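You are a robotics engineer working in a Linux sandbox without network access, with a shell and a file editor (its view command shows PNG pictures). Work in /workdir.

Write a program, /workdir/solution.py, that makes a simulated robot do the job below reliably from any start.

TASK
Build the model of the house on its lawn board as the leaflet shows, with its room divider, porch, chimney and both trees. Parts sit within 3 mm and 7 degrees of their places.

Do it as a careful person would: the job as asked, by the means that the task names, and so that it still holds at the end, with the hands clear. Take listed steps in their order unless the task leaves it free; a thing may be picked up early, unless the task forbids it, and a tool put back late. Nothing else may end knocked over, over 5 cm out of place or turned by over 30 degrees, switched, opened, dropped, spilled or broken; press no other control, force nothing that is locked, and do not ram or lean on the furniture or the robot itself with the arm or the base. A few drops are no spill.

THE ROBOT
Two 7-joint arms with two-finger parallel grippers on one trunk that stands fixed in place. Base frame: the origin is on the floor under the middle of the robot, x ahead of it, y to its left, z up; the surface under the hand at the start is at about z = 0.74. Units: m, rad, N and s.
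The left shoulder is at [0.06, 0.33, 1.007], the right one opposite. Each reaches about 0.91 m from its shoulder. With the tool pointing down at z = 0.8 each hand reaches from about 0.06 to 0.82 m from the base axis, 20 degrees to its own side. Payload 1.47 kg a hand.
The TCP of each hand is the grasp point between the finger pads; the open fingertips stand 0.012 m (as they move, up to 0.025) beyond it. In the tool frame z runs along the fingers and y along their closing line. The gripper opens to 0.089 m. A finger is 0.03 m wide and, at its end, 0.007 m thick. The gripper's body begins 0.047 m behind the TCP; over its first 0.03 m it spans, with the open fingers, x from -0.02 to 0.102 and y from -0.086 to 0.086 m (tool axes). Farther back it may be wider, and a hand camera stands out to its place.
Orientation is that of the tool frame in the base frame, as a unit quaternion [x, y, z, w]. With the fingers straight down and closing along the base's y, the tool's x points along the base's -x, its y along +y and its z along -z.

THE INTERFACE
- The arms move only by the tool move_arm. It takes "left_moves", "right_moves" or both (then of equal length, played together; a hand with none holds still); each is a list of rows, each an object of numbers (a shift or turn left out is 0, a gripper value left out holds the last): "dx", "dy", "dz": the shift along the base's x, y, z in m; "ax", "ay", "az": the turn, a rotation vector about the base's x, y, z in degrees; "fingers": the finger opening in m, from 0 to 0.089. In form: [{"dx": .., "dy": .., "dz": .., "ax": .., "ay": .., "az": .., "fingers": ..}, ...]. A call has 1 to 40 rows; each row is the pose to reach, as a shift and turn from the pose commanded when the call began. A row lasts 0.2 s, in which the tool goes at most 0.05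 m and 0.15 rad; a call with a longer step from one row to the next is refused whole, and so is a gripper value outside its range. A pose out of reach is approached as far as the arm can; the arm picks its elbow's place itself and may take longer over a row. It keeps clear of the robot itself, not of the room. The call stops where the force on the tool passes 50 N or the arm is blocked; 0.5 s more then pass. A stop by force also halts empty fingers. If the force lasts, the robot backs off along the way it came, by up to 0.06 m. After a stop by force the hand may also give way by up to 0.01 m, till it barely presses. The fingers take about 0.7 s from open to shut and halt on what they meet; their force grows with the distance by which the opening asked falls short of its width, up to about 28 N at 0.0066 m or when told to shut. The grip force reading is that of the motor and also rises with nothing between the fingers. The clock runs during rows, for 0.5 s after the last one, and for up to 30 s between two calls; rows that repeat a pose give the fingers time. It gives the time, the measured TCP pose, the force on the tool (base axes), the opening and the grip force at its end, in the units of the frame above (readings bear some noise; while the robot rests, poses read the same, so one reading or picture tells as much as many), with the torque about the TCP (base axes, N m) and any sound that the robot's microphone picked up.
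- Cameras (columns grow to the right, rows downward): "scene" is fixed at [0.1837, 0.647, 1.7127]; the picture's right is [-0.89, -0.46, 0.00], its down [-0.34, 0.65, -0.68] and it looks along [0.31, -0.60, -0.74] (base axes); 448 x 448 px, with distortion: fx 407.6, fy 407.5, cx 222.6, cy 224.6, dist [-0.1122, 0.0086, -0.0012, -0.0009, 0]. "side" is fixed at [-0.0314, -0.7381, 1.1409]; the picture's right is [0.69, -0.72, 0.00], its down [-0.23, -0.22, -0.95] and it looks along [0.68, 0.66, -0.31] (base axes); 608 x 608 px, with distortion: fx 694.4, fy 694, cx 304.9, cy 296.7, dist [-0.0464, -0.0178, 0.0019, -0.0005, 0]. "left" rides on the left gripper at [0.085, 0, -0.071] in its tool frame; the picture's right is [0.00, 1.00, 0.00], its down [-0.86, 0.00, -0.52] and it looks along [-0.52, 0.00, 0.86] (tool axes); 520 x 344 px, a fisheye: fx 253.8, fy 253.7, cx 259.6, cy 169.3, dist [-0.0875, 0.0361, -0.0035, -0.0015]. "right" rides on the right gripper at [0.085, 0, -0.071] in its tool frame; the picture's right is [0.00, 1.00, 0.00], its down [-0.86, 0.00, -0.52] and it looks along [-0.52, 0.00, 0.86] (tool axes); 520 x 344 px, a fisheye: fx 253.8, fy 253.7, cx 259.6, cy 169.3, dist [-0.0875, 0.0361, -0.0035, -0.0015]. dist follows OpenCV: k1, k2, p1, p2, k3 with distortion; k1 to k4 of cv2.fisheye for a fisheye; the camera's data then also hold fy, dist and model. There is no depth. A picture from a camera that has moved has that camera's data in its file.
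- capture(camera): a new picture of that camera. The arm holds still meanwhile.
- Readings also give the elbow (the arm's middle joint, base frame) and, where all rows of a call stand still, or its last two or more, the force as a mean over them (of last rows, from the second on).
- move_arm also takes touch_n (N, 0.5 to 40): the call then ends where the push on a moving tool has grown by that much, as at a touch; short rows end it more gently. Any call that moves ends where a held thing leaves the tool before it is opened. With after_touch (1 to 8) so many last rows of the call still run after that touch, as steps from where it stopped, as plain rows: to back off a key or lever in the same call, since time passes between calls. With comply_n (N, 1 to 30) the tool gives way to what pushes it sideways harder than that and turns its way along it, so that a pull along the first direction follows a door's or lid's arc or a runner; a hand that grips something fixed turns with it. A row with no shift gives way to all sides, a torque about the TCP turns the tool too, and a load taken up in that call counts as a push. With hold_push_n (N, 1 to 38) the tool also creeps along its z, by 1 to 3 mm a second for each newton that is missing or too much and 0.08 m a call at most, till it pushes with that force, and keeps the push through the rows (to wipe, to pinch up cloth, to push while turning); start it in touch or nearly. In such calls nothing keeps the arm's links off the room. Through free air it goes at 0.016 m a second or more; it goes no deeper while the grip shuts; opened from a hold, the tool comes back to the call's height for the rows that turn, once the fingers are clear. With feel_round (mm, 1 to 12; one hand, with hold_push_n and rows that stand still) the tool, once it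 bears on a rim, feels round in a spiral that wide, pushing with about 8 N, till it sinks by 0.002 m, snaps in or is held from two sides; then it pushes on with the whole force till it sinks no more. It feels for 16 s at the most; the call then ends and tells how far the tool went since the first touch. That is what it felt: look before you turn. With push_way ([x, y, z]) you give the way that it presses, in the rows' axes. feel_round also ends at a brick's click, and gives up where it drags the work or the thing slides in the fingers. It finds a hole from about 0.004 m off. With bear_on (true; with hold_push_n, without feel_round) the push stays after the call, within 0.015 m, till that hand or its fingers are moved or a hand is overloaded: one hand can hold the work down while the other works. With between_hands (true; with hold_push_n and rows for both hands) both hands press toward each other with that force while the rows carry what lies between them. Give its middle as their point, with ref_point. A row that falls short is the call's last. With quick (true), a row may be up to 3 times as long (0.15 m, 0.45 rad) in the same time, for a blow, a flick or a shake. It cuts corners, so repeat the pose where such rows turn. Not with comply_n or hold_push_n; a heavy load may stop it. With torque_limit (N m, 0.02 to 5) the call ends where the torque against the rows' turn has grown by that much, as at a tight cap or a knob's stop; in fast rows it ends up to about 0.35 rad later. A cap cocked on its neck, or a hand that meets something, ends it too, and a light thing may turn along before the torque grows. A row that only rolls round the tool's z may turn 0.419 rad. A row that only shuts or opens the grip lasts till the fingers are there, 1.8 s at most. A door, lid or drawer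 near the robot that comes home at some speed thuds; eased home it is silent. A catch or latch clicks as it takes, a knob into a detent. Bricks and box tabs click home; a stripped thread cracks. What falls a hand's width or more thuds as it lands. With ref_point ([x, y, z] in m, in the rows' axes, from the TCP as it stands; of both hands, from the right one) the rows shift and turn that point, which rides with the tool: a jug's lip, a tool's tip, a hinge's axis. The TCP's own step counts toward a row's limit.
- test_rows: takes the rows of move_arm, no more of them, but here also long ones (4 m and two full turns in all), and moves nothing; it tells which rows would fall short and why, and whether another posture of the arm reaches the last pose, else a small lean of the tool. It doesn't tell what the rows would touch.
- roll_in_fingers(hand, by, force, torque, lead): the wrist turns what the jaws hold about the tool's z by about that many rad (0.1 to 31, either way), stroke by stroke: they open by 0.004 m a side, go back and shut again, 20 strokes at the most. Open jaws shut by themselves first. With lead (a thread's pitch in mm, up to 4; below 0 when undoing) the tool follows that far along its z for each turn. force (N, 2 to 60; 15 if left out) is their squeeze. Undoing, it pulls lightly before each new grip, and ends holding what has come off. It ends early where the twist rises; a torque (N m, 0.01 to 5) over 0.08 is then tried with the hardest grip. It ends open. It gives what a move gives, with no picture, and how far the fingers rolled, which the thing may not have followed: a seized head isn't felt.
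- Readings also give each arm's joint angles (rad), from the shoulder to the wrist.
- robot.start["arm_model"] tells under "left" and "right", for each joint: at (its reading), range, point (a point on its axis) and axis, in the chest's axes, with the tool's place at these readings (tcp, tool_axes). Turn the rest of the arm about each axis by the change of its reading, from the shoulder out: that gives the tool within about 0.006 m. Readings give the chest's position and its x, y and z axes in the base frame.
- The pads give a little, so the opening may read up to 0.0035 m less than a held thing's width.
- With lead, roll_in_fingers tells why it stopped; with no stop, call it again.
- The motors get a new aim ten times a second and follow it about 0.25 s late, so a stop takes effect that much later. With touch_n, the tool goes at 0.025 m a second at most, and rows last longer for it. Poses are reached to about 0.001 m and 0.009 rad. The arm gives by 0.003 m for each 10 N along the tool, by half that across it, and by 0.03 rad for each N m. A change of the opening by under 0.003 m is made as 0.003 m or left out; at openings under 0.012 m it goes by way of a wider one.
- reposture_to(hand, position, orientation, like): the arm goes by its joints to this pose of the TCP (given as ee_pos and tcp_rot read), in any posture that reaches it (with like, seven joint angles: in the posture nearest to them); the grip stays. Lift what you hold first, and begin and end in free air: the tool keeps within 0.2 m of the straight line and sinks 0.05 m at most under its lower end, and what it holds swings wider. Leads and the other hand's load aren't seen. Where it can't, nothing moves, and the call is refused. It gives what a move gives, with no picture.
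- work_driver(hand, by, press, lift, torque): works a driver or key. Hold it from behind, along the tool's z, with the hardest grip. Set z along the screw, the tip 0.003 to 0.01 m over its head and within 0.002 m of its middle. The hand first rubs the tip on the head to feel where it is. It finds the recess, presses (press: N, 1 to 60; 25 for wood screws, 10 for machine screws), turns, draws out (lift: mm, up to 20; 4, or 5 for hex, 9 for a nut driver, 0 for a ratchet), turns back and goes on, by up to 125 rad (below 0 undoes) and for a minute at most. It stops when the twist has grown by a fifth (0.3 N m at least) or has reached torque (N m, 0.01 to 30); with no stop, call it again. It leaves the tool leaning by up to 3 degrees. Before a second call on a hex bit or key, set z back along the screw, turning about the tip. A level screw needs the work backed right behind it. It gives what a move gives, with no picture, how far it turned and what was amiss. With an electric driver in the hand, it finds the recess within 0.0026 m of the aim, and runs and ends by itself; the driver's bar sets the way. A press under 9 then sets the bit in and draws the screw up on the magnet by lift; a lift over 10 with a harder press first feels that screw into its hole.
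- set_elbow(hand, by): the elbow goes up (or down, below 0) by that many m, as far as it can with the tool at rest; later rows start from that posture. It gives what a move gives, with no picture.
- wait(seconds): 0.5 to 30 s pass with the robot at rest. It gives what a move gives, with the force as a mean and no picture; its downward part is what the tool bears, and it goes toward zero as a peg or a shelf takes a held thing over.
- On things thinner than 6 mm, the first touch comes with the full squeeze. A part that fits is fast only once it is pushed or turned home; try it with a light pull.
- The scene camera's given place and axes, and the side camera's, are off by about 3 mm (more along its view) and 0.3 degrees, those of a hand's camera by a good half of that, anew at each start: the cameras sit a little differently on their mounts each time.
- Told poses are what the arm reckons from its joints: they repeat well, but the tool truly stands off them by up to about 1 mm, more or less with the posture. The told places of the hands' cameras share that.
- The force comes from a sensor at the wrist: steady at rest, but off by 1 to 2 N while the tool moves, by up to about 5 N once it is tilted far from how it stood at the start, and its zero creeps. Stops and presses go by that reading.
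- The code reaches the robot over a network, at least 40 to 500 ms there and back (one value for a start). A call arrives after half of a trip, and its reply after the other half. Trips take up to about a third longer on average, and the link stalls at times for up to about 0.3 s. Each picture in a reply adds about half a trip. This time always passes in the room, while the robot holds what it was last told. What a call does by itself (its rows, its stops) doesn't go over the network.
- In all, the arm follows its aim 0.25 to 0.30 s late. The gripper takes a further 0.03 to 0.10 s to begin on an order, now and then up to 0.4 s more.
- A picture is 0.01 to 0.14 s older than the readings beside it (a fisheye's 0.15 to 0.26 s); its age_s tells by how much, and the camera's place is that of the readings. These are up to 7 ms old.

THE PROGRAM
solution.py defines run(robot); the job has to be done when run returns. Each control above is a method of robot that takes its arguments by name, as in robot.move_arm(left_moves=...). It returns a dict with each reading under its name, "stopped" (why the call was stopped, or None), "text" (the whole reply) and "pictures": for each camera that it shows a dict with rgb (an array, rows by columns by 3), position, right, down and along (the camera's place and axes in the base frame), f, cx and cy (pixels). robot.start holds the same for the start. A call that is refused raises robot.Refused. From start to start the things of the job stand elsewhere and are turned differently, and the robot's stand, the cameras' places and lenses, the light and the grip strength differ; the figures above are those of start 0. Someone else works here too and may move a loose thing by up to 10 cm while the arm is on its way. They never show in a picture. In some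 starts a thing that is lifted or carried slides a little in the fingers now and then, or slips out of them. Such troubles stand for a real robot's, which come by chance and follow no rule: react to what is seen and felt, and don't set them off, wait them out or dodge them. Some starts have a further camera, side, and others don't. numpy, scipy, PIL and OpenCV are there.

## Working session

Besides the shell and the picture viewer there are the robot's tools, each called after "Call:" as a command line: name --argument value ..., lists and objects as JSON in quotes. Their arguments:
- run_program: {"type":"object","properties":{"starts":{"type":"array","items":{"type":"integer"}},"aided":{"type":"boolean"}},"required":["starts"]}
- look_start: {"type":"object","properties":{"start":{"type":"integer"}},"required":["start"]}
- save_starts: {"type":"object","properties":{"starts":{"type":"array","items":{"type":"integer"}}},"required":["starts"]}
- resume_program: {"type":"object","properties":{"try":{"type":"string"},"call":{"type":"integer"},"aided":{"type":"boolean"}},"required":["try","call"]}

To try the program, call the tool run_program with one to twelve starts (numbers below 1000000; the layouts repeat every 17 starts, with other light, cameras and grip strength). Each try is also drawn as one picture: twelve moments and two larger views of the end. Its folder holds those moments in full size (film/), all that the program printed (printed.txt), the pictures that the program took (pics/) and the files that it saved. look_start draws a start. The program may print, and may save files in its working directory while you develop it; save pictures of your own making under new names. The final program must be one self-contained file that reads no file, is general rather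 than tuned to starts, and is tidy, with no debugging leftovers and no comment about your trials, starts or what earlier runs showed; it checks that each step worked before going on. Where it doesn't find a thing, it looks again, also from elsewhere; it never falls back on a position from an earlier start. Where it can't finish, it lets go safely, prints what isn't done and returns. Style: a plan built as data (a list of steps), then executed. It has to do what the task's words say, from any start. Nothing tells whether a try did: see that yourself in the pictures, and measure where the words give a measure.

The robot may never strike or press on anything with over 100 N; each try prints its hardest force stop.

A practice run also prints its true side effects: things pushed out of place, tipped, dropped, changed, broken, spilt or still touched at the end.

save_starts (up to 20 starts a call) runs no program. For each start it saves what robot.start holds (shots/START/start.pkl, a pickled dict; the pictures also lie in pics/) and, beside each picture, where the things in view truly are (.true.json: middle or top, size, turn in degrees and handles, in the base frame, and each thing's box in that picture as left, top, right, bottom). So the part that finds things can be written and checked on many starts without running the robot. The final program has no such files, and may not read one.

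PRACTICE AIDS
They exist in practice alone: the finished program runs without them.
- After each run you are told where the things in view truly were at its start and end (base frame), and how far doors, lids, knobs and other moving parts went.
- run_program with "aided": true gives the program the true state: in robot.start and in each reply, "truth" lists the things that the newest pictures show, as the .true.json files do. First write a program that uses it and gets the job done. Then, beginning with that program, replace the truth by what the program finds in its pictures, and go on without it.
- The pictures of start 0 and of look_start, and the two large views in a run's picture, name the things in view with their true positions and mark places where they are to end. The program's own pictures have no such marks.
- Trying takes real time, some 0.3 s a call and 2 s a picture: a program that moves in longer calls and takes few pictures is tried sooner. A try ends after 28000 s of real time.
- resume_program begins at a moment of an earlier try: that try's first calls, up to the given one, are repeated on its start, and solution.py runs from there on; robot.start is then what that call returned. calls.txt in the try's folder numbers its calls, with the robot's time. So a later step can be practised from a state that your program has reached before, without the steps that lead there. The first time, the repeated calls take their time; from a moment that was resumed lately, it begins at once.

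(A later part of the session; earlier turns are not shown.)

```bash
cd /workdir; wc -l src/*; cat src/7_job.py
```

```text
   215 src/1_geometry.py
   202 src/2_models.py
   363 src/3_vision.py
   181 src/4_arms.py
   236 src/5_scene.py
   408 src/6_planner.py
   605 src/7_job.py
  2210 total


# ---------------------------------------------------------------------------- the job

@dataclass
class Seat:
    """Where a part goes, and how it is brought there."""
    place: np.ndarray           # its pose on the board or stand
    gates: tuple = (12,)        # heights over that, in mm, at which the aim is checked
    aside: tuple = (0, 0)       # how far, in mm, it keeps from its neighbours on the way down


PLAN = [
    ("survey",),
    ("draw_near", "rack", 3.3),
    ("build", "divider", Seat(socket(-35, 25, 90))),
    ("build", "door", Seat(socket(0, -26))),
    ("build", "doorway wall", Seat(socket(0, -26), (72, 48, 12), (0, -2.5))),
    ("draw_near", "board", 3.5),
    ("build", "window wall", Seat(socket(0, 76), (72, 12), (0, 2.5))),
    ("build", "gable", Seat(socket(81, 25, 90), (79, 12), (2.5, 0))),
    ("build", "gable", Seat(socket(-81, 25, 90), (79, 12), (-2.5, 0))),
    ("push_back", "rack"),
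    ("inspect",),
    ("build", "column", Seat(socket(-28, -54))),
    ("build", "column", Seat(socket(28, -54))),
    ("build", "canopy", Seat(socket(0, -54, 90, 48), (23, 11), (0, -2))),
    ("build", "roof", Seat(socket(0, 25, 0, 55.5))),
    ("build", "chimney", Seat(socket(50, 53), (109, 12))),
    ("push_back", "board"),
    ("build", "maple", Seat(socket(122, -55))),
    ("build", "fir", Seat(socket(-122, -55))),
    ("inspect",),
    ("withdraw",),
]
SURVEY = [(0.42, 0.38, 30), (0.62, 0.36, 25), (0.62, 0.10, 0), (0.42, 0.10, 0)]     # x, outward, heading
SECOND_LOOK = [(0.60, 0.50, -40), (0.65, 0.30, -70), (0.62, 0.05, -150), (0.48, 0.15, -100)]
NUDGES = [(0, 0), (0, 0), (1, 0), (-1, 0), (0, 1), (0, -1), (2, 0), (-2, 0)]        # mm, while seeking a slot
ATTEMPTS = 10
LEEWAY = 0.025      # how far from its place the board or the rack may be left


class Job:
    """Carries out the steps of the plan."""

    def __init__(self, robot):
        self.hands = [Hand(robot, side) for side in HANDS]
        self.scene = Scene()
        self.planner = Planner(self.scene, self.hands)
        self.board = self.scene.stands["board"]
        self.built, self.pulls = {}, {}

    # ------------------------------------------------------------------ getting about

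    def other(self, hand):
        return self.hands[hand is self.hands[0]]

    def fly(self, hand, goal, joints=None):
        """Takes a hand up, and over to a pose at the flying height."""
        rise = self.planner.ascent(hand, hand.frame)[1:]
        if rise:
            hand.move(*rise, step=0.045)
        joints = hand.arm.posture(goal) if joints is None else joints
        hand.reposture(goal, joints)

    def rest(self, hand):
        rotation = about(Z, -70 * hand.outward) @ about(Y, -25) @ DOWN
        goal = pose((0.3, 0.5 * hand.outward, self.scene.table + FLYING_HEIGHT + 0.02), rotation)
        if gap(hand.frame, goal)[0] > 0.01:
            self.fly(hand, goal)

    def watch(self, worker, tool):
        """Brings the other hand to where it sees the worker set a part down; gives the hands that can look."""
        watcher, room = self.other(worker), Envelope(WIDE_OPEN, 0.04, 0.04)
        body = gripper_shade(WIDE_OPEN).cloud
        cloud = np.vstack([self.scene.cloud(), apply(worker.frame, body), apply(tool, body)])
        for goal, _ in self.planner.lookout(watcher, tool[:3, 3] + 0.03 * tool[:3, 2]):
            if not any(room.hits(each, cloud) for each in trace([watcher.frame, goal], 0.05)) \
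                    and watcher.can_follow([goal]):
                watcher.move(goal, step=0.045, fingers=WIDE_OPEN)
                return [worker, watcher]
        return [worker]

    # ------------------------------------------------------------------ looking

    def look(self, hand, with_tint=False):
        view = hand.look()
        view.table, view.grippers = self.scene.table, [thing for each in self.hands for thing in each.outline()]
        view.balance(self.scene.known, (0.25, 0.1, 0.05) if with_tint else (0.06, 0.06), with_tint)
        return view

    def sweep(self, hand, stations, with_tint=False):
        """Pictures of one half of the table."""
        self.rest(self.other(hand))
        views = []
        for x, outward, heading in stations:
            tool = pose((x, outward * hand.outward, self.scene.table + FLYING_HEIGHT + 0.02),
                        about(Z, heading * hand.outward) @ DOWN)
            if not views:
                self.fly(hand, tool)
            hand.move(tool, step=0.045, **({} if self.scene.group(hand.tool)[1:] else {"fingers": WIDE_OPEN}))
            views.append(self.look(hand, with_tint))
        return views

    def survey(self):
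        views = []
        for hand in self.hands:
            views += self.sweep(hand, SURVEY, with_tint=True)
            hand.calibrate(views[-len(SURVEY):])
        for root in self.scene.loose * 2:
            if self.scene.locate(root, views) and root is self.board:
                self.scene.table = self.board.frame[2, 3] - BOARD_HEIGHT * MM
        for root in self.scene.loose:
            self.find(root)
        self.scene.chart(views)

    def find(self, root):
        """Makes sure that it is known where a loose thing is."""
        views = []
        for stations in (SURVEY, SECOND_LOOK):
            if root.local is None:
                views += [view for hand in self.hands for view in self.sweep(hand, stations)]
                for other in self.scene.loose:
                    if other.local is not None:
                        self.scene.locate(other, views)
                self.scene.locate(root, views)
        if root.local is None:
            raise Trouble(f"the {root.name} is nowhere to be seen")

    def sight(self, hands, part, base, **options):
        """Measures a part, held or standing, and the board or stand under it, in the same pictures."""
        views = [self.look(hand) for hand in hands]
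        if base and not self.scene.locate(base, views):
            base.local = None
            raise Trouble(f"the {base.name} is not where it was")
        return self.scene.track(part, base, views, **options)

    # ------------------------------------------------------------------ handling one part

    def take(self, part, plan):
        """Looks at a part from above and from close by, and pinches it."""
        hand, giver, root = plan.hand, self.other(plan.hand), part.base or part
        self.planner.tried.append((part, hand, plan.hold))
        if root is not giver.tool:
            self.rest(giver)
        self.fly(hand, plan.descent[0], plan.joints)
        for path in (None, plan.descent):
            if path:
                hand.move(*path, fingers=plan.pinch.opening)
            view = self.look(hand)
            self.scene.review(view)
            if root is giver.tool:
                self.scene.track(part, None, [self.look(giver), view])
            elif not self.scene.locate(root, [view]):
                root.doubt()
                raise Trouble("it is not where it was")
            if gap(part.frame @ plan.hold, plan.start @ plan.hold)[0] > 0.008 or part.error(plan.start)[1] > 8:
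                raise Trouble("it has moved")
        if part.base in self.scene.stands.values():
            self.scene.track(part, root, [view])
        self.pinch(part, plan)
        if root is giver.tool:
            giver.grip(giver.pinch.opening)
            giver.move(backed(giver.frame, 2 * STAND_OFF), step=0.015)
            self.rest(giver)

    def pinch(self, part, plan):
        """Goes in from the stand-off and shuts the fingers on a part."""
        hand, tool, handed = plan.hand, part.frame @ plan.hold, part.base is self.other(plan.hand).tool
        if not hand.can_follow([tool] if handed else [tool, *plan.route[::4], plan.route[-1], plan.goal @ plan.hold]):
            raise Trouble("the arm can't follow the path")
        hand.move(backed(tool, STAND_OFF - 0.01))
        hand.approach(tool)
        clearance = Envelope(plan.pinch.opening, 0).extent(tool, 2).min() - apply(part.frame, part.shape.hull)[:, 2].min()
        if part.base is None and clearance < 0.007 and plan.pinch.across < 30:
            hand.hover(clearance)
            part.frame = shifted(part.frame, (hand.frame - tool)[2, 3] * Z)
        if any(plan.pinch.snug):
            step = part.frame[:3, :3] @ plan.pinch.snug * MM
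            hand.shift(step, step=1.5 * MM, touch=4)
            part.frame = shifted(part.frame, (hand.frame - tool)[:3, 3] - 0.6 * step)
        hand.grip(0)
        if hand.width < 0.002 and not handed:
            part.doubt()
        if not -0.004 < hand.width - plan.pinch.width < 0.002:
            raise Trouble(f"the fingers closed on {hand.width / MM:.1f} mm")
        error = inverse(hand.frame) @ part.frame @ plan.hold
        hand.pinch, part.base = plan.pinch, hand.tool
        part.local = pose(error[:3, 3] * [1, 0, 1], turn(turn_vector(error[:3, :3]) * Y)) @ inverse(plan.hold)
        part.grasped = part.local

    def holds(self, hand, part):
        return part.base is hand.tool and hand.width > hand.pinch.width - 0.005

    def carry(self, hand, part, goal, route=None):
        """Lifts the held part and takes it over to above a pose."""
        route = route or self.planner.onward(hand, part, goal)
        if not route:
            raise Trouble("it can't be carried there")
        hand.shift(min(0.015, route[0][2, 3] - hand.frame[2, 3]) * Z, step=0.005)
        hand.move(*route, step=0.032)

    def steer(self, hand, part, goal):
        """Brings the held part to a pose near by, as exactly as the arm allows."""
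        if np.linalg.norm((goal - part.frame)[:2, 3]) > 0.02:
            raise Trouble("it is no longer over its place")
        hand.move(goal @ inverse(part.local), step=0.01)
        for _ in range(3):
            error = goal[:3, 3] - part.frame[:3, 3]
            if np.linalg.norm(error[:2]) < 0.35 * MM:
                break
            hand.shift(error)

    def insert(self, hand, part, base, place, seat):
        """Lowers the held part through its gates into its seat, and lets go of it there."""
        def goal(height, aside=(0, 0)):
            return shifted(base.frame @ place, base.frame[:3, :3] @ np.r_[aside, height] * MM)

        def height():
            return (part.frame[2, 3] - goal(0)[2, 3]) / MM

        def levels():
            return goal(0)[2, 3], goal(FOOT)[2, 3]

        hands = self.watch(hand, goal(0) @ inverse(part.local))
        self.sight(hands, part, base)
        for gate in [gate for gate in seat.gates if gate < height() + 20]:
            for nudge in NUDGES:
                self.steer(hand, part, goal(height(), np.add(seat.aside, nudge)))
                if hand.shift((gate - height()) * MM * Z, step=0.005, touch=5):
                    self.sight(hands, part, base, settled=True)
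                    break
                self.sight(hands, part, base, levels=levels())
                hand.shift(0.008 * Z)
            else:
                raise Trouble("something is in its way")
        for nudge in NUDGES:
            self.steer(hand, part, goal(seat.gates[-1], np.multiply(seat.aside, 0.1) + nudge))
            hand.shift(-(height() + 6) * MM * Z, step=1.5 * MM, touch=7)
            if 1.2 < height() < FOOT - 3:
                hand.shift(-(height() + 3) * MM * Z, step=1.5 * MM, touch=12)
            self.sight(hands, part, base, settled=True, levels=levels())
            if height() < 3.5:
                break
            hand.shift((seat.gates[-1] - height() + 2) * MM * Z, step=0.005)
            self.sight(hands, part, base)
        else:
            hand.shift((seat.gates[0] + 5 - height()) * MM * Z, step=0.005)
            raise Trouble("it does not go home")
        self.release(hand, part, base)
        part.local = place
        if self.sight(hands, part, base) < 0.3:
            part.lose()
            raise Trouble("it did not stay in its place")
        if not self.is_seated(part, goal(0)):
            raise Trouble("it does not sit well")

    @staticmethod
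    def is_seated(part, goal):
        distance, angle = part.error(goal)
        return distance < 2.5 * MM and angle < 5

    def lay_down(self, hand, part, goal):
        """Sets the held part on the table."""
        self.sight(self.watch(hand, goal @ inverse(part.local)), part, None)
        hand.move(shifted(goal @ inverse(part.local), 0.012 * Z), step=0.02)
        hand.shift(-0.015 * Z, step=1.5 * MM, touch=4)
        self.release(hand, part, None)
        if not self.scene.locate(part, [self.look(hand)]):
            part.lose()
            raise Trouble(f"the {part.name} did not stay where it was laid")

    def release(self, hand, part, base):
        part.attach(base)
        hand.grip(hand.pinch.opening)
        hand.move(backed(hand.frame, STAND_OFF), step=0.012)

    def free_hands(self):
        """Opens the hands after a mishap; what they still hold is set down on the table."""
        for hand in self.hands:
            for part in self.scene.group(hand.tool)[1:]:
                if not self.holds(hand, part):
                    part.lose()
            is_low = hand.frame[2, 3] < self.scene.table + FLYING_HEIGHT
            if is_low and hand.width < 0.085 and not self.scene.group(hand.tool)[1:]:
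                hand.grip(min(hand.width + 0.012, WIDE_OPEN))
                hand.move(backed(hand.frame, 0.03), step=0.012)
        for hand in self.hands:
            for part in self.scene.group(hand.tool)[1:]:
                self.set_aside(hand, part)

    def set_aside(self, hand, part):
        """Lays the held part on a free spot, or else lowers it where it is until it rests."""
        self.rest(self.other(hand))
        for goal, route in self.planner.restings(hand, part, self.free_spots(part)):
            self.carry(hand, part, goal, route)
            return self.lay_down(hand, part, goal)
        hand.shift((self.scene.table - hand.frame[2, 3]) * Z, step=0.005, touch=4)
        self.release(hand, part, None)
        part.lose()

    def persist(self, what, action, remedy=None):
        """Tries an action a few times; after each mishap the hands are freed and what was lost is looked for."""
        for count in range(ATTEMPTS):
            try:
                if count:
                    self.free_hands()
                    for root in self.scene.loose:
                        self.find(root)
                if count > 2 and remedy:
                    remedy()
                return action()
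            except Trouble as trouble:
                print(f"{what}: {trouble}")
        raise Trouble(f"the {what} could not be done")

    # ------------------------------------------------------------------ making room

    def lane(self, name):
        """Poses that cover where the board or the rack is drawn, and where the fingers push it back."""
        home, pull = self.pulls[name]
        end = pull + 0.03 * unit(pull) * (np.linalg.norm(pull) > LEEWAY)
        return [shifted(home, share * end) for share in (0, 0.5, 1)]

    def free_spots(self, part):
        lanes = [apply(frame, SHAPES[name].cloud) for name in self.pulls for frame in self.lane(name)]
        return self.planner.spots(part, lanes)

    def unblock(self, part, ways, fixed=()):
        """The first of some ways to move a part, or None; parts that hinder it are moved off, unless they are fixed."""
        near = [other for other in self.scene.strays
                if other not in (part, *fixed) and np.linalg.norm(other.middle - part.middle) < 0.15]
        near.sort(key=lambda other: np.linalg.norm(other.middle - part.middle))
        for count in range(len(near) + 1):
            for plan in ways(near[:count]):
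                if count == 0:
                    return plan
                hindrance = near[count - 1]
                return self.park(hindrance, (part, *fixed)) and self.unblock(part, ways, (hindrance, *fixed))

    def park(self, part, fixed=()):
        """Moves a loose part out of the way, if it can: the maple, which stands badly, into the holder."""
        holder = self.scene.stands["holder"]
        for place in TREE_SOCKETS if part.name == "maple" and holder.local is not None else ():
            for plan in self.planner.transfers(part, [part.frame], [holder.frame @ place]):
                self.bring(part, plan, holder, Seat(place))
                return True
        return self.lay_anew(part, fixed=fixed)

    def remove(self, part, fixed=()):
        """Insists on moving a loose part out of the way."""
        if not self.park(part, fixed):
            self.slide(part)
            raise Trouble(f"the {part.name} is still in the way")

    def lay_anew(self, part, onward=None, fixed=()):
        """Lays a loose part on a free spot, if it can; with onward, on one from which that finds a way."""
        plan = self.unblock(part, lambda others: self.planner.detours(part, self.free_spots(part), others, onward), fixed)
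        if plan:
            self.take(part, plan)
            self.carry(plan.hand, part, plan.goal, plan.route)
            self.lay_down(plan.hand, part, plan.goal)
        return bool(plan)

    def slide(self, part):
        """Pushes or draws a part that can't be pinched where it lies to a better place, with the shut fingertips."""
        for way, run_up, (hand, tool, arrival) in self.planner.slides(part):
            self.planner.tried.append((part, unit(way)))
            self.arrive(hand, arrival, part, 0)
            part.lose()
            if run_up:
                hand.approach(tool)
                hand.shift(way + run_up * unit(way), step=0.005, touch=4)
                hand.shift(-0.003 * unit(way))
            elif not hand.move(shifted(tool, -0.006 * Z), step=0.004, touch=3):
                hand.rub(way, 6)
            hand.move(backed(hand.frame, STAND_OFF))
            return
        part.doubt()

    def arrive(self, hand, arrival, root, opening):
        """Brings the empty hand to the stand-off of a stroke, and checks that the thing to be moved is still there."""
        _, joints, descent = arrival
        self.rest(self.other(hand))
        self.fly(hand, descent[0], joints)
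        hand.move(*descent, fingers=opening)
        before = root.frame
        if not self.scene.locate(root, [self.look(hand)]):
            root.doubt()
        if root.local is None or root.error(before)[0] > 0.008:
            raise Trouble(f"the {root.name} is not where it was")

    def hand_over(self, part, plan, goal):
        """Holds a part out to the other hand; gives the way for that to take it on."""
        giver = plan.hand
        self.take(part, plan)
        self.carry(giver, part, plan.goal, plan.route)
        self.sight([giver], part, None)
        for meeting in self.planner.meetings(part, giver):
            meeting = min(meeting @ part.symmetries(), key=lambda each: gap(each, part.frame)[1])
            tool = meeting @ inverse(part.local)
            onward = self.planner.takeover(part, giver, plan.pinch, meeting, inverse(part.local), [goal], margin=0.002)
            if onward and gap(tool, giver.frame)[1] < 70 and giver.can_follow([tool]):
                giver.move(tool, step=0.02)
                return onward
        raise Trouble("the other hand can't take it over")

    def choose(self, part, goal):
        """A way to take a part to a pose, after laying it anew or holding it out to the other hand if need be."""
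        for kind in (self.planner.transfers, self.planner.handovers):
            def ways(starts, ignoring):
                return kind(part, starts, [goal], ignoring)

            plan = self.unblock(part, lambda ignoring: ways([part.frame], ignoring))
            if not plan and part.base is None and self.lay_anew(part, ways):
                plan = next(ways([part.frame], ()), None)
                if not plan:
                    raise Trouble("it did not come to lie as planned")
            if plan:
                return plan if kind == self.planner.transfers else self.hand_over(part, plan, goal)
        if part.base is None:
            self.slide(part)
        raise Trouble("there was no way to take it from where it lay")

    def bring(self, part, plan, base, seat):
        """Takes a part to a seat; if it won't go in, it is put back where it came from."""
        hand, source, origin = plan.hand, part.base, part.local
        place = min(seat.place @ part.symmetries(), key=lambda each: gap(base.frame @ each, plan.goal)[1])
        self.take(part, plan)
        for route in (plan.route, None, None):
            try:
                self.find(base)
                self.carry(hand, part, base.frame @ place, route)
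                return self.insert(hand, part, base, place, seat)
            except Trouble as trouble:
                if not self.holds(hand, part):
                    raise
                print(f"{part.name}: {trouble}")
        if source in self.scene.stands.values():
            self.find(source)
            self.carry(hand, part, source.frame @ origin)
            self.insert(hand, part, source, origin, Seat(origin))
        raise Trouble("it had to be put down")

    # ------------------------------------------------------------------ the steps

    def build(self, name, seat):
        self.place(next(part for part in self.scene.parts if part.name == name and part not in self.built), seat)

    def place(self, part, seat):
        def attempt():
            self.find(self.board)
            self.find(part.base or part)
            goal = self.board.frame @ seat.place
            if self.is_seated(part, goal):
                return part.attach(self.board)
            for other in self.scene.strays:
                if other is not part and np.all(np.abs(apply(inverse(self.board.frame), other.middle)[:2]) < (0.15, 0.1)):
                    self.remove(other, [part])
            self.bring(part, self.choose(part, goal), self.board, seat)

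        def remedy():
            self.find(self.board)
            if self.planner.effort(part, self.board.frame @ seat.place) > 2:
                self.draw_near("board", 2)

        self.planner.tried.clear()
        self.persist(part.name, attempt, remedy)
        self.built[part] = seat

    def needed_pull(self, stand, effort):
        """How far the board or the rack must come for the arms to work on all of it within some effort."""
        if stand is self.board:
            parts = {part.name: part for part in self.scene.parts if part not in self.built}
            poses = [(parts[name], shifted(stand.frame @ seat.place, seat.gates[0] * MM * Z))
                     for _, name, seat in (step for step in PLAN if step[0] == "build") if name in parts]
        else:
            poses = [(part, shifted(part.frame, 0.06 * Z)) for part in self.scene.group(stand)[1:]]
        for pull in np.arange(0, 0.2, 0.02)[:, None] * -stand.frame[:3, 1] * [1, 1, 0]:
            limit = 0.8 * effort if pull.any() else effort
            if all(self.planner.effort(part, shifted(frame, pull)) < limit for part, frame in poses):
                break
        return pull

    def draw_near(self, name, effort):
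        """Draws the board or the rack closer by a wall that stands in it, if it is too far away."""
        stand = self.scene.stands[name]
        walls = [part for part in self.scene.group(stand) if part.name in dict(STOCK["rack"])]

        def attempt():
            self.find(stand)
            pull = self.needed_pull(stand, effort)
            if not pull.any() or not walls:
                return
            wall = min(walls, key=lambda part: part.middle[0])
            home = self.pulls[name][0] if name in self.pulls else stand.frame
            self.pulls[name] = home, stand.frame[:3, 3] - home[:3, 3] + pull
            for part in reversed(self.scene.strays):
                if part.base is None and any(touches(stand.shape, frame, apply(part.frame, part.shape.cloud), 0.012)
                                             for frame in self.lane(name)):
                    self.remove(part)
            self.drag(stand, wall, pull)
            if self.needed_pull(stand, effort).any():
                raise Trouble("it is still too far away")

        if not any(part.name == "roof" for part in self.built):
            self.planner.tried.clear()
            self.persist(f"pull on the {name}", attempt)

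    def drag(self, stand, wall, way):
        """Moves a board or rack by one of its walls, and leaves that wall upright."""
        plan, place = self.choose(wall, shifted(wall.frame, way)), upright(wall.local)
        self.take(wall, plan)
        hand, before = plan.hand, plan.hand.frame
        try:
            hand.shift(way + 0.004 * unit(way), step=0.005, touch=20)
            stand.frame = shifted(stand.frame, (hand.frame - before)[:3, 3] * [1, 1, 0] - 0.003 * unit(way))
            if self.scene.locate(stand, [self.look(hand)]):
                hand.move(stand.frame @ place @ inverse(wall.local), step=0.005, touch=10)
        finally:
            self.release(hand, wall, stand)
            wall.local = place
        self.sight([hand], wall, stand)

    def push_back(self, name):
        """Pushes the board or the rack back to where it was drawn from."""
        stand, (home, _) = self.scene.stands[name], self.pulls.get(name, (None, None))

        def missing():
            self.find(stand)
            return (home - stand.frame)[:3, 3] @ stand.frame[:3, 1]

        def attempt():
            if missing() > LEEWAY:
                self.shove(stand, missing())
            if missing() > LEEWAY:
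                raise Trouble("it is not back yet")

        if home is not None:
            self.persist(f"push on the {name}", attempt)
            del self.pulls[name]

    def shove(self, stand, distance):
        """Pushes a board or rack away, with the open fingertips against its near side."""
        self.find(stand)
        axes, way = stand.frame[:3, :3], stand.frame[:3, 1]
        point = apply(stand.frame, (stand.shape.hull[:, 1].min() - 0.035) * Y) * [1, 1, 0] + (self.scene.table + 0.004) * Z
        stroke = self.planner.stroke(point, (distance + 0.02) * way, axes, WIDE_OPEN, (180, 0),
                                     self.scene.cloud(without=self.scene.group(stand)))
        if not stroke:
            raise Trouble("there is no room for the fingers")
        hand, tool, arrival = stroke
        self.arrive(hand, arrival, stand, WIDE_OPEN)
        hand.approach(tool)
        hand.shift((distance + 0.019) * way, step=0.005, touch=20)
        stand.frame = shifted(stand.frame, max((hand.frame[:3, 3] - tool[:3, 3]) @ way - 0.019, 0) * way)
        hand.move(shifted(hand.frame, -0.02 * way), shifted(hand.frame, 0.08 * Z - 0.02 * way), step=0.02)
        if not self.scene.locate(stand, [self.look(hand)]):
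            stand.local = None

    def inspect(self):
        """Looks the model over from both sides, and sets again whatever has left its place."""
        def attempt():
            self.find(self.board)
            views = []
            for hand in self.hands:
                self.rest(self.other(hand))
                for goal, joints in itertools.islice(self.planner.lookout(hand, self.board.middle), 1):
                    self.fly(hand, goal, joints)
                    views.append(self.look(hand))
            if not self.scene.locate(self.board, views):
                self.board.local = None
                raise Trouble("the board is not where it was")
            return views

        views = self.persist("look at the model", attempt)
        for part, seat in list(self.built.items()):
            if part.base is self.board and self.scene.track(part, self.board, views, settled=True) < 0.25:
                part.lose()
            if part.local is None or not self.is_seated(part, self.board.frame @ seat.place):
                print(f"The {part.name} has left its place.")
                self.place(part, seat)

    def withdraw(self):
        """Lets go of everything, and takes both hands away from the table."""
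        for _ in range(3):
            with suppress(Trouble):
                self.free_hands()
                for hand in self.hands:
                    self.rest(hand)
                return


def run(robot):
    job, left = Job(robot), list(PLAN)
    try:
        while left:
            action, *arguments = left[0]
            getattr(job, action)(*arguments)
            left.pop(0)
        print("The house is built.")
    except Exception as trouble:
        print(f"Stopped: {trouble}.")
        print("Not done:", ", ".join(" ".join(step[:2]) for step in left if step[0] != "withdraw"))
        job.withdraw()
```

```bash
cd /workdir; cat src/5_scene.py
```

```text
# ---------------------------------------------------------------------------- the table

LEVEL = np.array([1, 1, 0.3]), np.array([0.15, 0.15, 1])      # how freely a resting thing shifts and turns
# How a part may slide in the fingers: down and across (mm), and round their closing line (degrees).
SLIDES = [(down, across, angle) for down in range(11) for across in (0, -4, 4) for angle in range(-6, 7, 2)
          if not across or (down % 3 == 0 and angle % 4 == 0)]
# How it may stand wrong in a socket: too high (mm), and leaning about its x and y (degrees).
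LEANS = [size * way for size in (2, 4, 6, 8) for way in (X, Y, -Y, Z, -Z)]


class Scene:
    """What is believed to be on the table, kept up to date from pictures."""

    def __init__(self):
        self.table, self.area = 0.74, None      # its height, and the corners of where things may be laid
        self.bounds = np.array([(0.2, -0.7), (0.95, 0.7)])      # and of where they are looked for
        self.stands = {name: Thing(name, SHAPES[name]) for name in ("board", "rack", "holder")}
        self.parts = [Thing(name, SHAPES[name], place, self.stands[stand])
                      for stand, stock in STOCK.items() for name, place in stock]
        self.parts += [Thing(name, SHAPES[name]) for name in ("roof", "canopy", "maple", "fir")]
        self.everything = [*self.stands.values(), *self.parts]

    @property
    def known(self):
        return [thing for thing in self.everything if (thing.base or thing).local is not None]

    @property
    def loose(self):
        """The things that rest on the table by themselves, found or not."""
        return [thing for thing in self.everything if thing.base is None]

    @property
    def strays(self):
        """The parts that have been seen outside any socket."""
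        return [part for part in self.parts if part.base is None and part.local is not None]

    def group(self, root):
        return [root, *(part for part in self.parts if part.base is root)]

    def cloud(self, without=()):
        return np.vstack([apply(thing.frame, thing.shape.cloud) for thing in self.known if thing not in without])

    def around(self, part):
        """The other things that may be under a part or beside it."""
        return [thing for thing in self.known if thing is not part
                and np.linalg.norm((thing.middle - part.middle)[:2]) < thing.shape.radius + part.shape.radius]

    def settle(self, part, without=()):
        """Lets the model of a part sink, and tip by a few degrees, until it rests on what is under it."""
        for _ in range(3):
            points = apply(part.frame, part.shape.facing(-part.frame[2, :3]))
            centre, heights = apply(part.frame, part.shape.centre), points[:, 2] - self.table
            for thing in set(self.around(part)) - set(without):
                downward = np.tile(-thing.frame[2, :3], (len(points), 1))
                reach = thing.shape.cast(apply(inverse(thing.frame), points + 0.006 * Z), downward)[0]
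                heights = np.minimum(heights, reach - 0.006)
            levers = np.c_[np.cross(points - centre, Z)[:, :2], np.ones(len(points))]
            change = linprog(Z, -levers, heights, bounds=[(-0.08, 0.08), (-0.08, 0.08), (-1, 1)]).x
            part.frame = shifted(turned(part.frame, turn(change * [1, 1, 0]), centre), change * Z)

    def dropped(self, part, frame):
        """Where a part would come to rest from some pose."""
        model = Thing(part.name, part.shape, frame)
        for _ in range(3):
            self.settle(model, [part])
        return model.frame

    def is_propped(self, part):
        """Whether the model of a part touches two things, so that it may be leaning."""
        points = apply(part.frame, part.shape.cloud)
        gaps = [thing.shape.depth(apply(inverse(thing.frame), points)).min() for thing in self.around(part)]
        return np.sum(np.abs([points[:, 2].min() - self.table, *gaps]) < 4.5 * MM) > 1

    def is_socketed(self, part):
        """Whether the model of a part has its foot in a slot or a hole."""
        foot = apply(part.frame, part.shape.hull[part.shape.hull[:, 2] < MM] * [0.7, 0.3, 0])
        for stand in set(self.around(part)) & set(self.stands.values()):
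            points = apply(inverse(stand.frame), foot)
            colours = stand.shape.cast(points + 0.02 * Z, np.tile(-Z, (len(points), 1)))[1]
            if part.frame[2, 2] > 0.9 and -0.012 < points[:, 2].min() < -0.003 and COLOUR_NAMES.index("hole") in colours:
                return True
        return False

    def is_sunk(self, part):
        """Whether much of the model of a part lies within other things, where these have no socket."""
        points = apply(part.frame, part.shape.points[:300])
        sunk = sum(np.mean(thing.shape.depth(apply(inverse(thing.frame), points)) < -2 * MM) for thing in self.around(part))
        return part in self.parts and sunk > 0.1 and not self.is_socketed(part)

    def measure(self, root, views):
        """Fits a loose thing to the pictures, at rest if they allow it; gives the edge points found and sought."""
        group = self.group(root)
        if root.name in self.stands:
            root.frame = upright(root.frame)
            return sum(fit([Freedom(group, 4 * LEVEL[0], [1, 1, 3] * LEVEL[1])], views, self.known).values())
        counts = fit([Freedom(group, [4, 4, 2], 3)], views, self.known)[root]
        if self.is_socketed(root):
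            return counts
        free, needed = root.frame, 0.9 if self.is_propped(root) else 0.7 * (counts[0] > 0.65 * counts[1])
        self.settle(root)
        at_rest = fit([Freedom(group, [4, 4, 0.4], [0.2, 0.2, 3])], views, self.known, reaches=(5, 3, 2, 2))[root]
        if at_rest[0] >= needed * counts[0]:
            return at_rest
        root.frame = free
        return counts

    def weigh(self, root, views):
        """Measures a loose thing; gives how much speaks for it being there, and the share of its edges found."""
        found, sought = self.measure(root, views)
        edges, colours = found / max(sought, 1), colour_match(self.group(root), views, self.known)[0]
        if sought < 12 or edges < 0.5 or colours < (0.2 if edges > 0.8 else 0.45):
            return 0, 0
        return found * edges ** 3 * colours * root.odds(root.middle) * (0.3 if self.is_sunk(root) else 1), edges

    def track(self, part, base, views, settled=False, levels=()):
        """Fits a part that is held or stands in a socket, with the stand under it; gives the share of edges found.

        A settled part keeps its pose unless another fits clearly better.  Levels are heights at which it may rest.
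        """
        if part.base.name == "tool":
            tool, tilt = part.base.frame, 1.5 if part.name in ROUND else 0.5
            spreads, axes, pivot = ([1, 0.3, 1], [tilt, 1.2, tilt]), tool[:3, :3], apply(tool, 0.012 * Z)
            origin, down = tool @ part.grasped, unit(-axes[2] * [1, 0, 1])
            jumps = [(np.r_[fall * down + across * np.cross(Y, down), 0, angle, 0],
                      0.2 * fall + 2.5 * abs(across) + (1.2 if fall > 2 else 2.5) * abs(angle))
                     for fall, across, angle in SLIDES]
        else:
            origin, spreads, axes, pivot = part.frame, (1, 2), part.frame[:3, :3], part.frame[:3, 3]
            jumps = [(np.r_[0, 0, lean, 0], 0.7 * np.linalg.norm(lean)) for lean in LEANS]
        tight, usual = (Freedom([part], *np.multiply(scale, spreads), axes, pivot) for scale in (0.1, 1))
        others = [Freedom([view], 1.5, 0.3, pivot=view.origin) for view in views[1:]]
        if base:
            others.append(Freedom([each for each in self.group(base) if each is not part], 2 * LEVEL[0], LEVEL[1]))
        sought = fit([tight, *others], views, self.known, reaches=(6, 4, 2, 2))[part][1]
        margin = 5 + 0.1 * sought if settled else 4

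        def worth(trial):
            part.frame, doubt = trial
            rests = any(abs(part.frame[2, 3] - level) < 1.4 * MM for level in levels)
            return support(part, views, self.known) - doubt + rests * (margin + 10)

        trials = [(part.frame, 0)] + [(usual.moved(origin, np.r_[jump[:3] * MM, np.radians(jump[3:])]), margin + doubt)
                                      for jump, doubt in jumps if sought > 15]
        part.frame, jumped = max(trials, key=worth)
        freedom = usual if jumped or not settled else tight
        found, sought = fit([freedom], views, self.known, reaches=(3, 2, 2))[part]
        return (found + 3) / (sought + 5)

    def candidates(self, root, search):
        """Poses in which a loose thing would explain colours that nothing else in the pictures does."""
        def guesses(rotations, heights):
            return search.guesses(np.array([root.resting(rotation, self.table + height * MM)
                                            for rotation in rotations for height in heights]))

        if root.name in self.stands:
            return search.improve(guesses([np.eye(3)], [0]), (12, 12, 0), (0, 0, 12))[:2]
        level = search.improve(guesses(root.attitudes(), (0, 0, 10, 20, 20)), (12, 12, 0), (0, 0, 12))
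        askew = guesses([*root.attitudes() * 20, *Rotation.random(100, search.random).as_matrix()], (0, 10, 20, 40, 60, 80))
        return [*level[:6], *search.improve(level, (6, 6, 6), (10, 10, 10))[:2],
                *search.improve(askew, (10, 10, 10), (20, 20, 20), rounds=12)[:3]]

    def locate(self, root, views):
        """Finds a loose thing in these pictures, first of all where it was seen last."""
        results, search = [(0, 0, root.local)], None

        def consider(frames):
            for root.frame in frames:
                worth = self.weigh(root, views)
                if worth[0] > 0:
                    results.append((*worth, root.frame))
            return max(results, key=lambda result: result[0])

        worth, share, frame = consider([] if root.local is None else [root.local])
        for enough in (0.6, 0.5) if root.name in self.stands else (0.78, 0.85, 0.8):
            if share >= enough:
                break
            root.frame = np.eye(4)
            search = search or Search(self.group(root), views, self.known, self.bounds)
            worth, share, frame = consider(self.candidates(root, search))
        flips = [turned(np.eye(4), about(X, 180), root.shape.middle + rise * MM * Z) for rise in (0, FOOT / 2)]
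        if worth and root.name == "canopy":     # it looks the same either way up
            frame = frame @ flips[0] if frame[2, 2] < 0 else frame
        elif worth and root.name not in (*self.stands, *ROUND[1:]) and frame[2, 2] < 0.9 + 0.2 * (len(results) > 2):
            worth, share, frame = consider(frame @ flips)
        root.local = frame
        if worth and root.name == "roof":
            self.turn_roof(root, views)
        return worth > 0

    def turn_roof(self, roof, views):
        """Turns the model of the roof so that its chimney hole is on the dark patch."""
        votes = 0
        for view, side in itertools.product(views, (1, -1)):
            points = np.array([(end * (50 + x), side * (28 + y), RIDGE + 5.6 - PITCH * (28 + y))
                               for end in (side, -side) for x in (-4, 0, 4) for y in (-4, 0, 4)])
            points = apply(roof.frame, points * MM)
            if visible(view, points, self.known).all():
                hole, slates = np.split(np.log(view.colours(view.project(points)[None])[0] + 6), 2)
                votes += side * (min(abs(hole.mean() - slates.mean()), 0.6) - 0.15)
        if votes < -0.2:
            roof.frame = roof.frame @ socket(0, 0, 180, 0)

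    def chart(self, views):
        """Notes where things may be laid: among those that are there, and to their sides if the table is bare there."""
        footprint = self.cloud()[:, :2]
        self.area = np.array([footprint.min(axis=0), footprint.max(axis=0)])
        near, far = self.area[:, 0]
        self.bounds = np.array([(self.front_edge(views) + 0.006, self.area[0, 1] - 0.25),
                                (max(far, self.stands["board"].middle[0] + 0.18), self.area[1, 1] + 0.25)])
        for end, more in ((0, -0.14), (1, 0.14)):
            strip = np.array([(x, self.area[end, 1] + share * more, self.table)
                              for x in np.linspace(near, (near + far) / 2, 8) for share in (0.3, 0.6, 1)])
            bare = [(view.likeness(view.colours(view.project(strip)[None])[0], np.array(TABLE_COLOUR)) > 0.5)
                    & visible(view, strip, self.known) for view in views]
            self.area[end, 1] += more * (np.any(bare, axis=0).mean() > 0.9)

    def front_edge(self, views):
        """Where the table ends: at the strongest change of brightness on the near side of the things."""
        xs = self.area[0, 0] - np.arange(0, 0.15, 0.003)
        grid = np.array([[(x, y, self.table) for y in np.linspace(-0.3, 0.3, 40)] for x in xs])
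        changes = []
        for view in views:
            shown = view.shows(view.project(grid))
            brightness = np.log(view.colours(view.project(grid)).mean(axis=-1) + 6)
            changes.append(np.sum((brightness[:-2] - brightness[2:]) * (shown[:-2] & shown[2:]), axis=1))
        return xs[1 + np.abs(np.sum(changes, axis=0)).argmax()]

    def review(self, view):
        """Notices loose things that someone has moved, and finds them again if they are in view."""
        for root in self.loose:
            if root.local is not None:
                share, size = colour_match(self.group(root), [view], self.known)
                if share < 0.55 and size > 300:
                    self.locate(root, [view])
```

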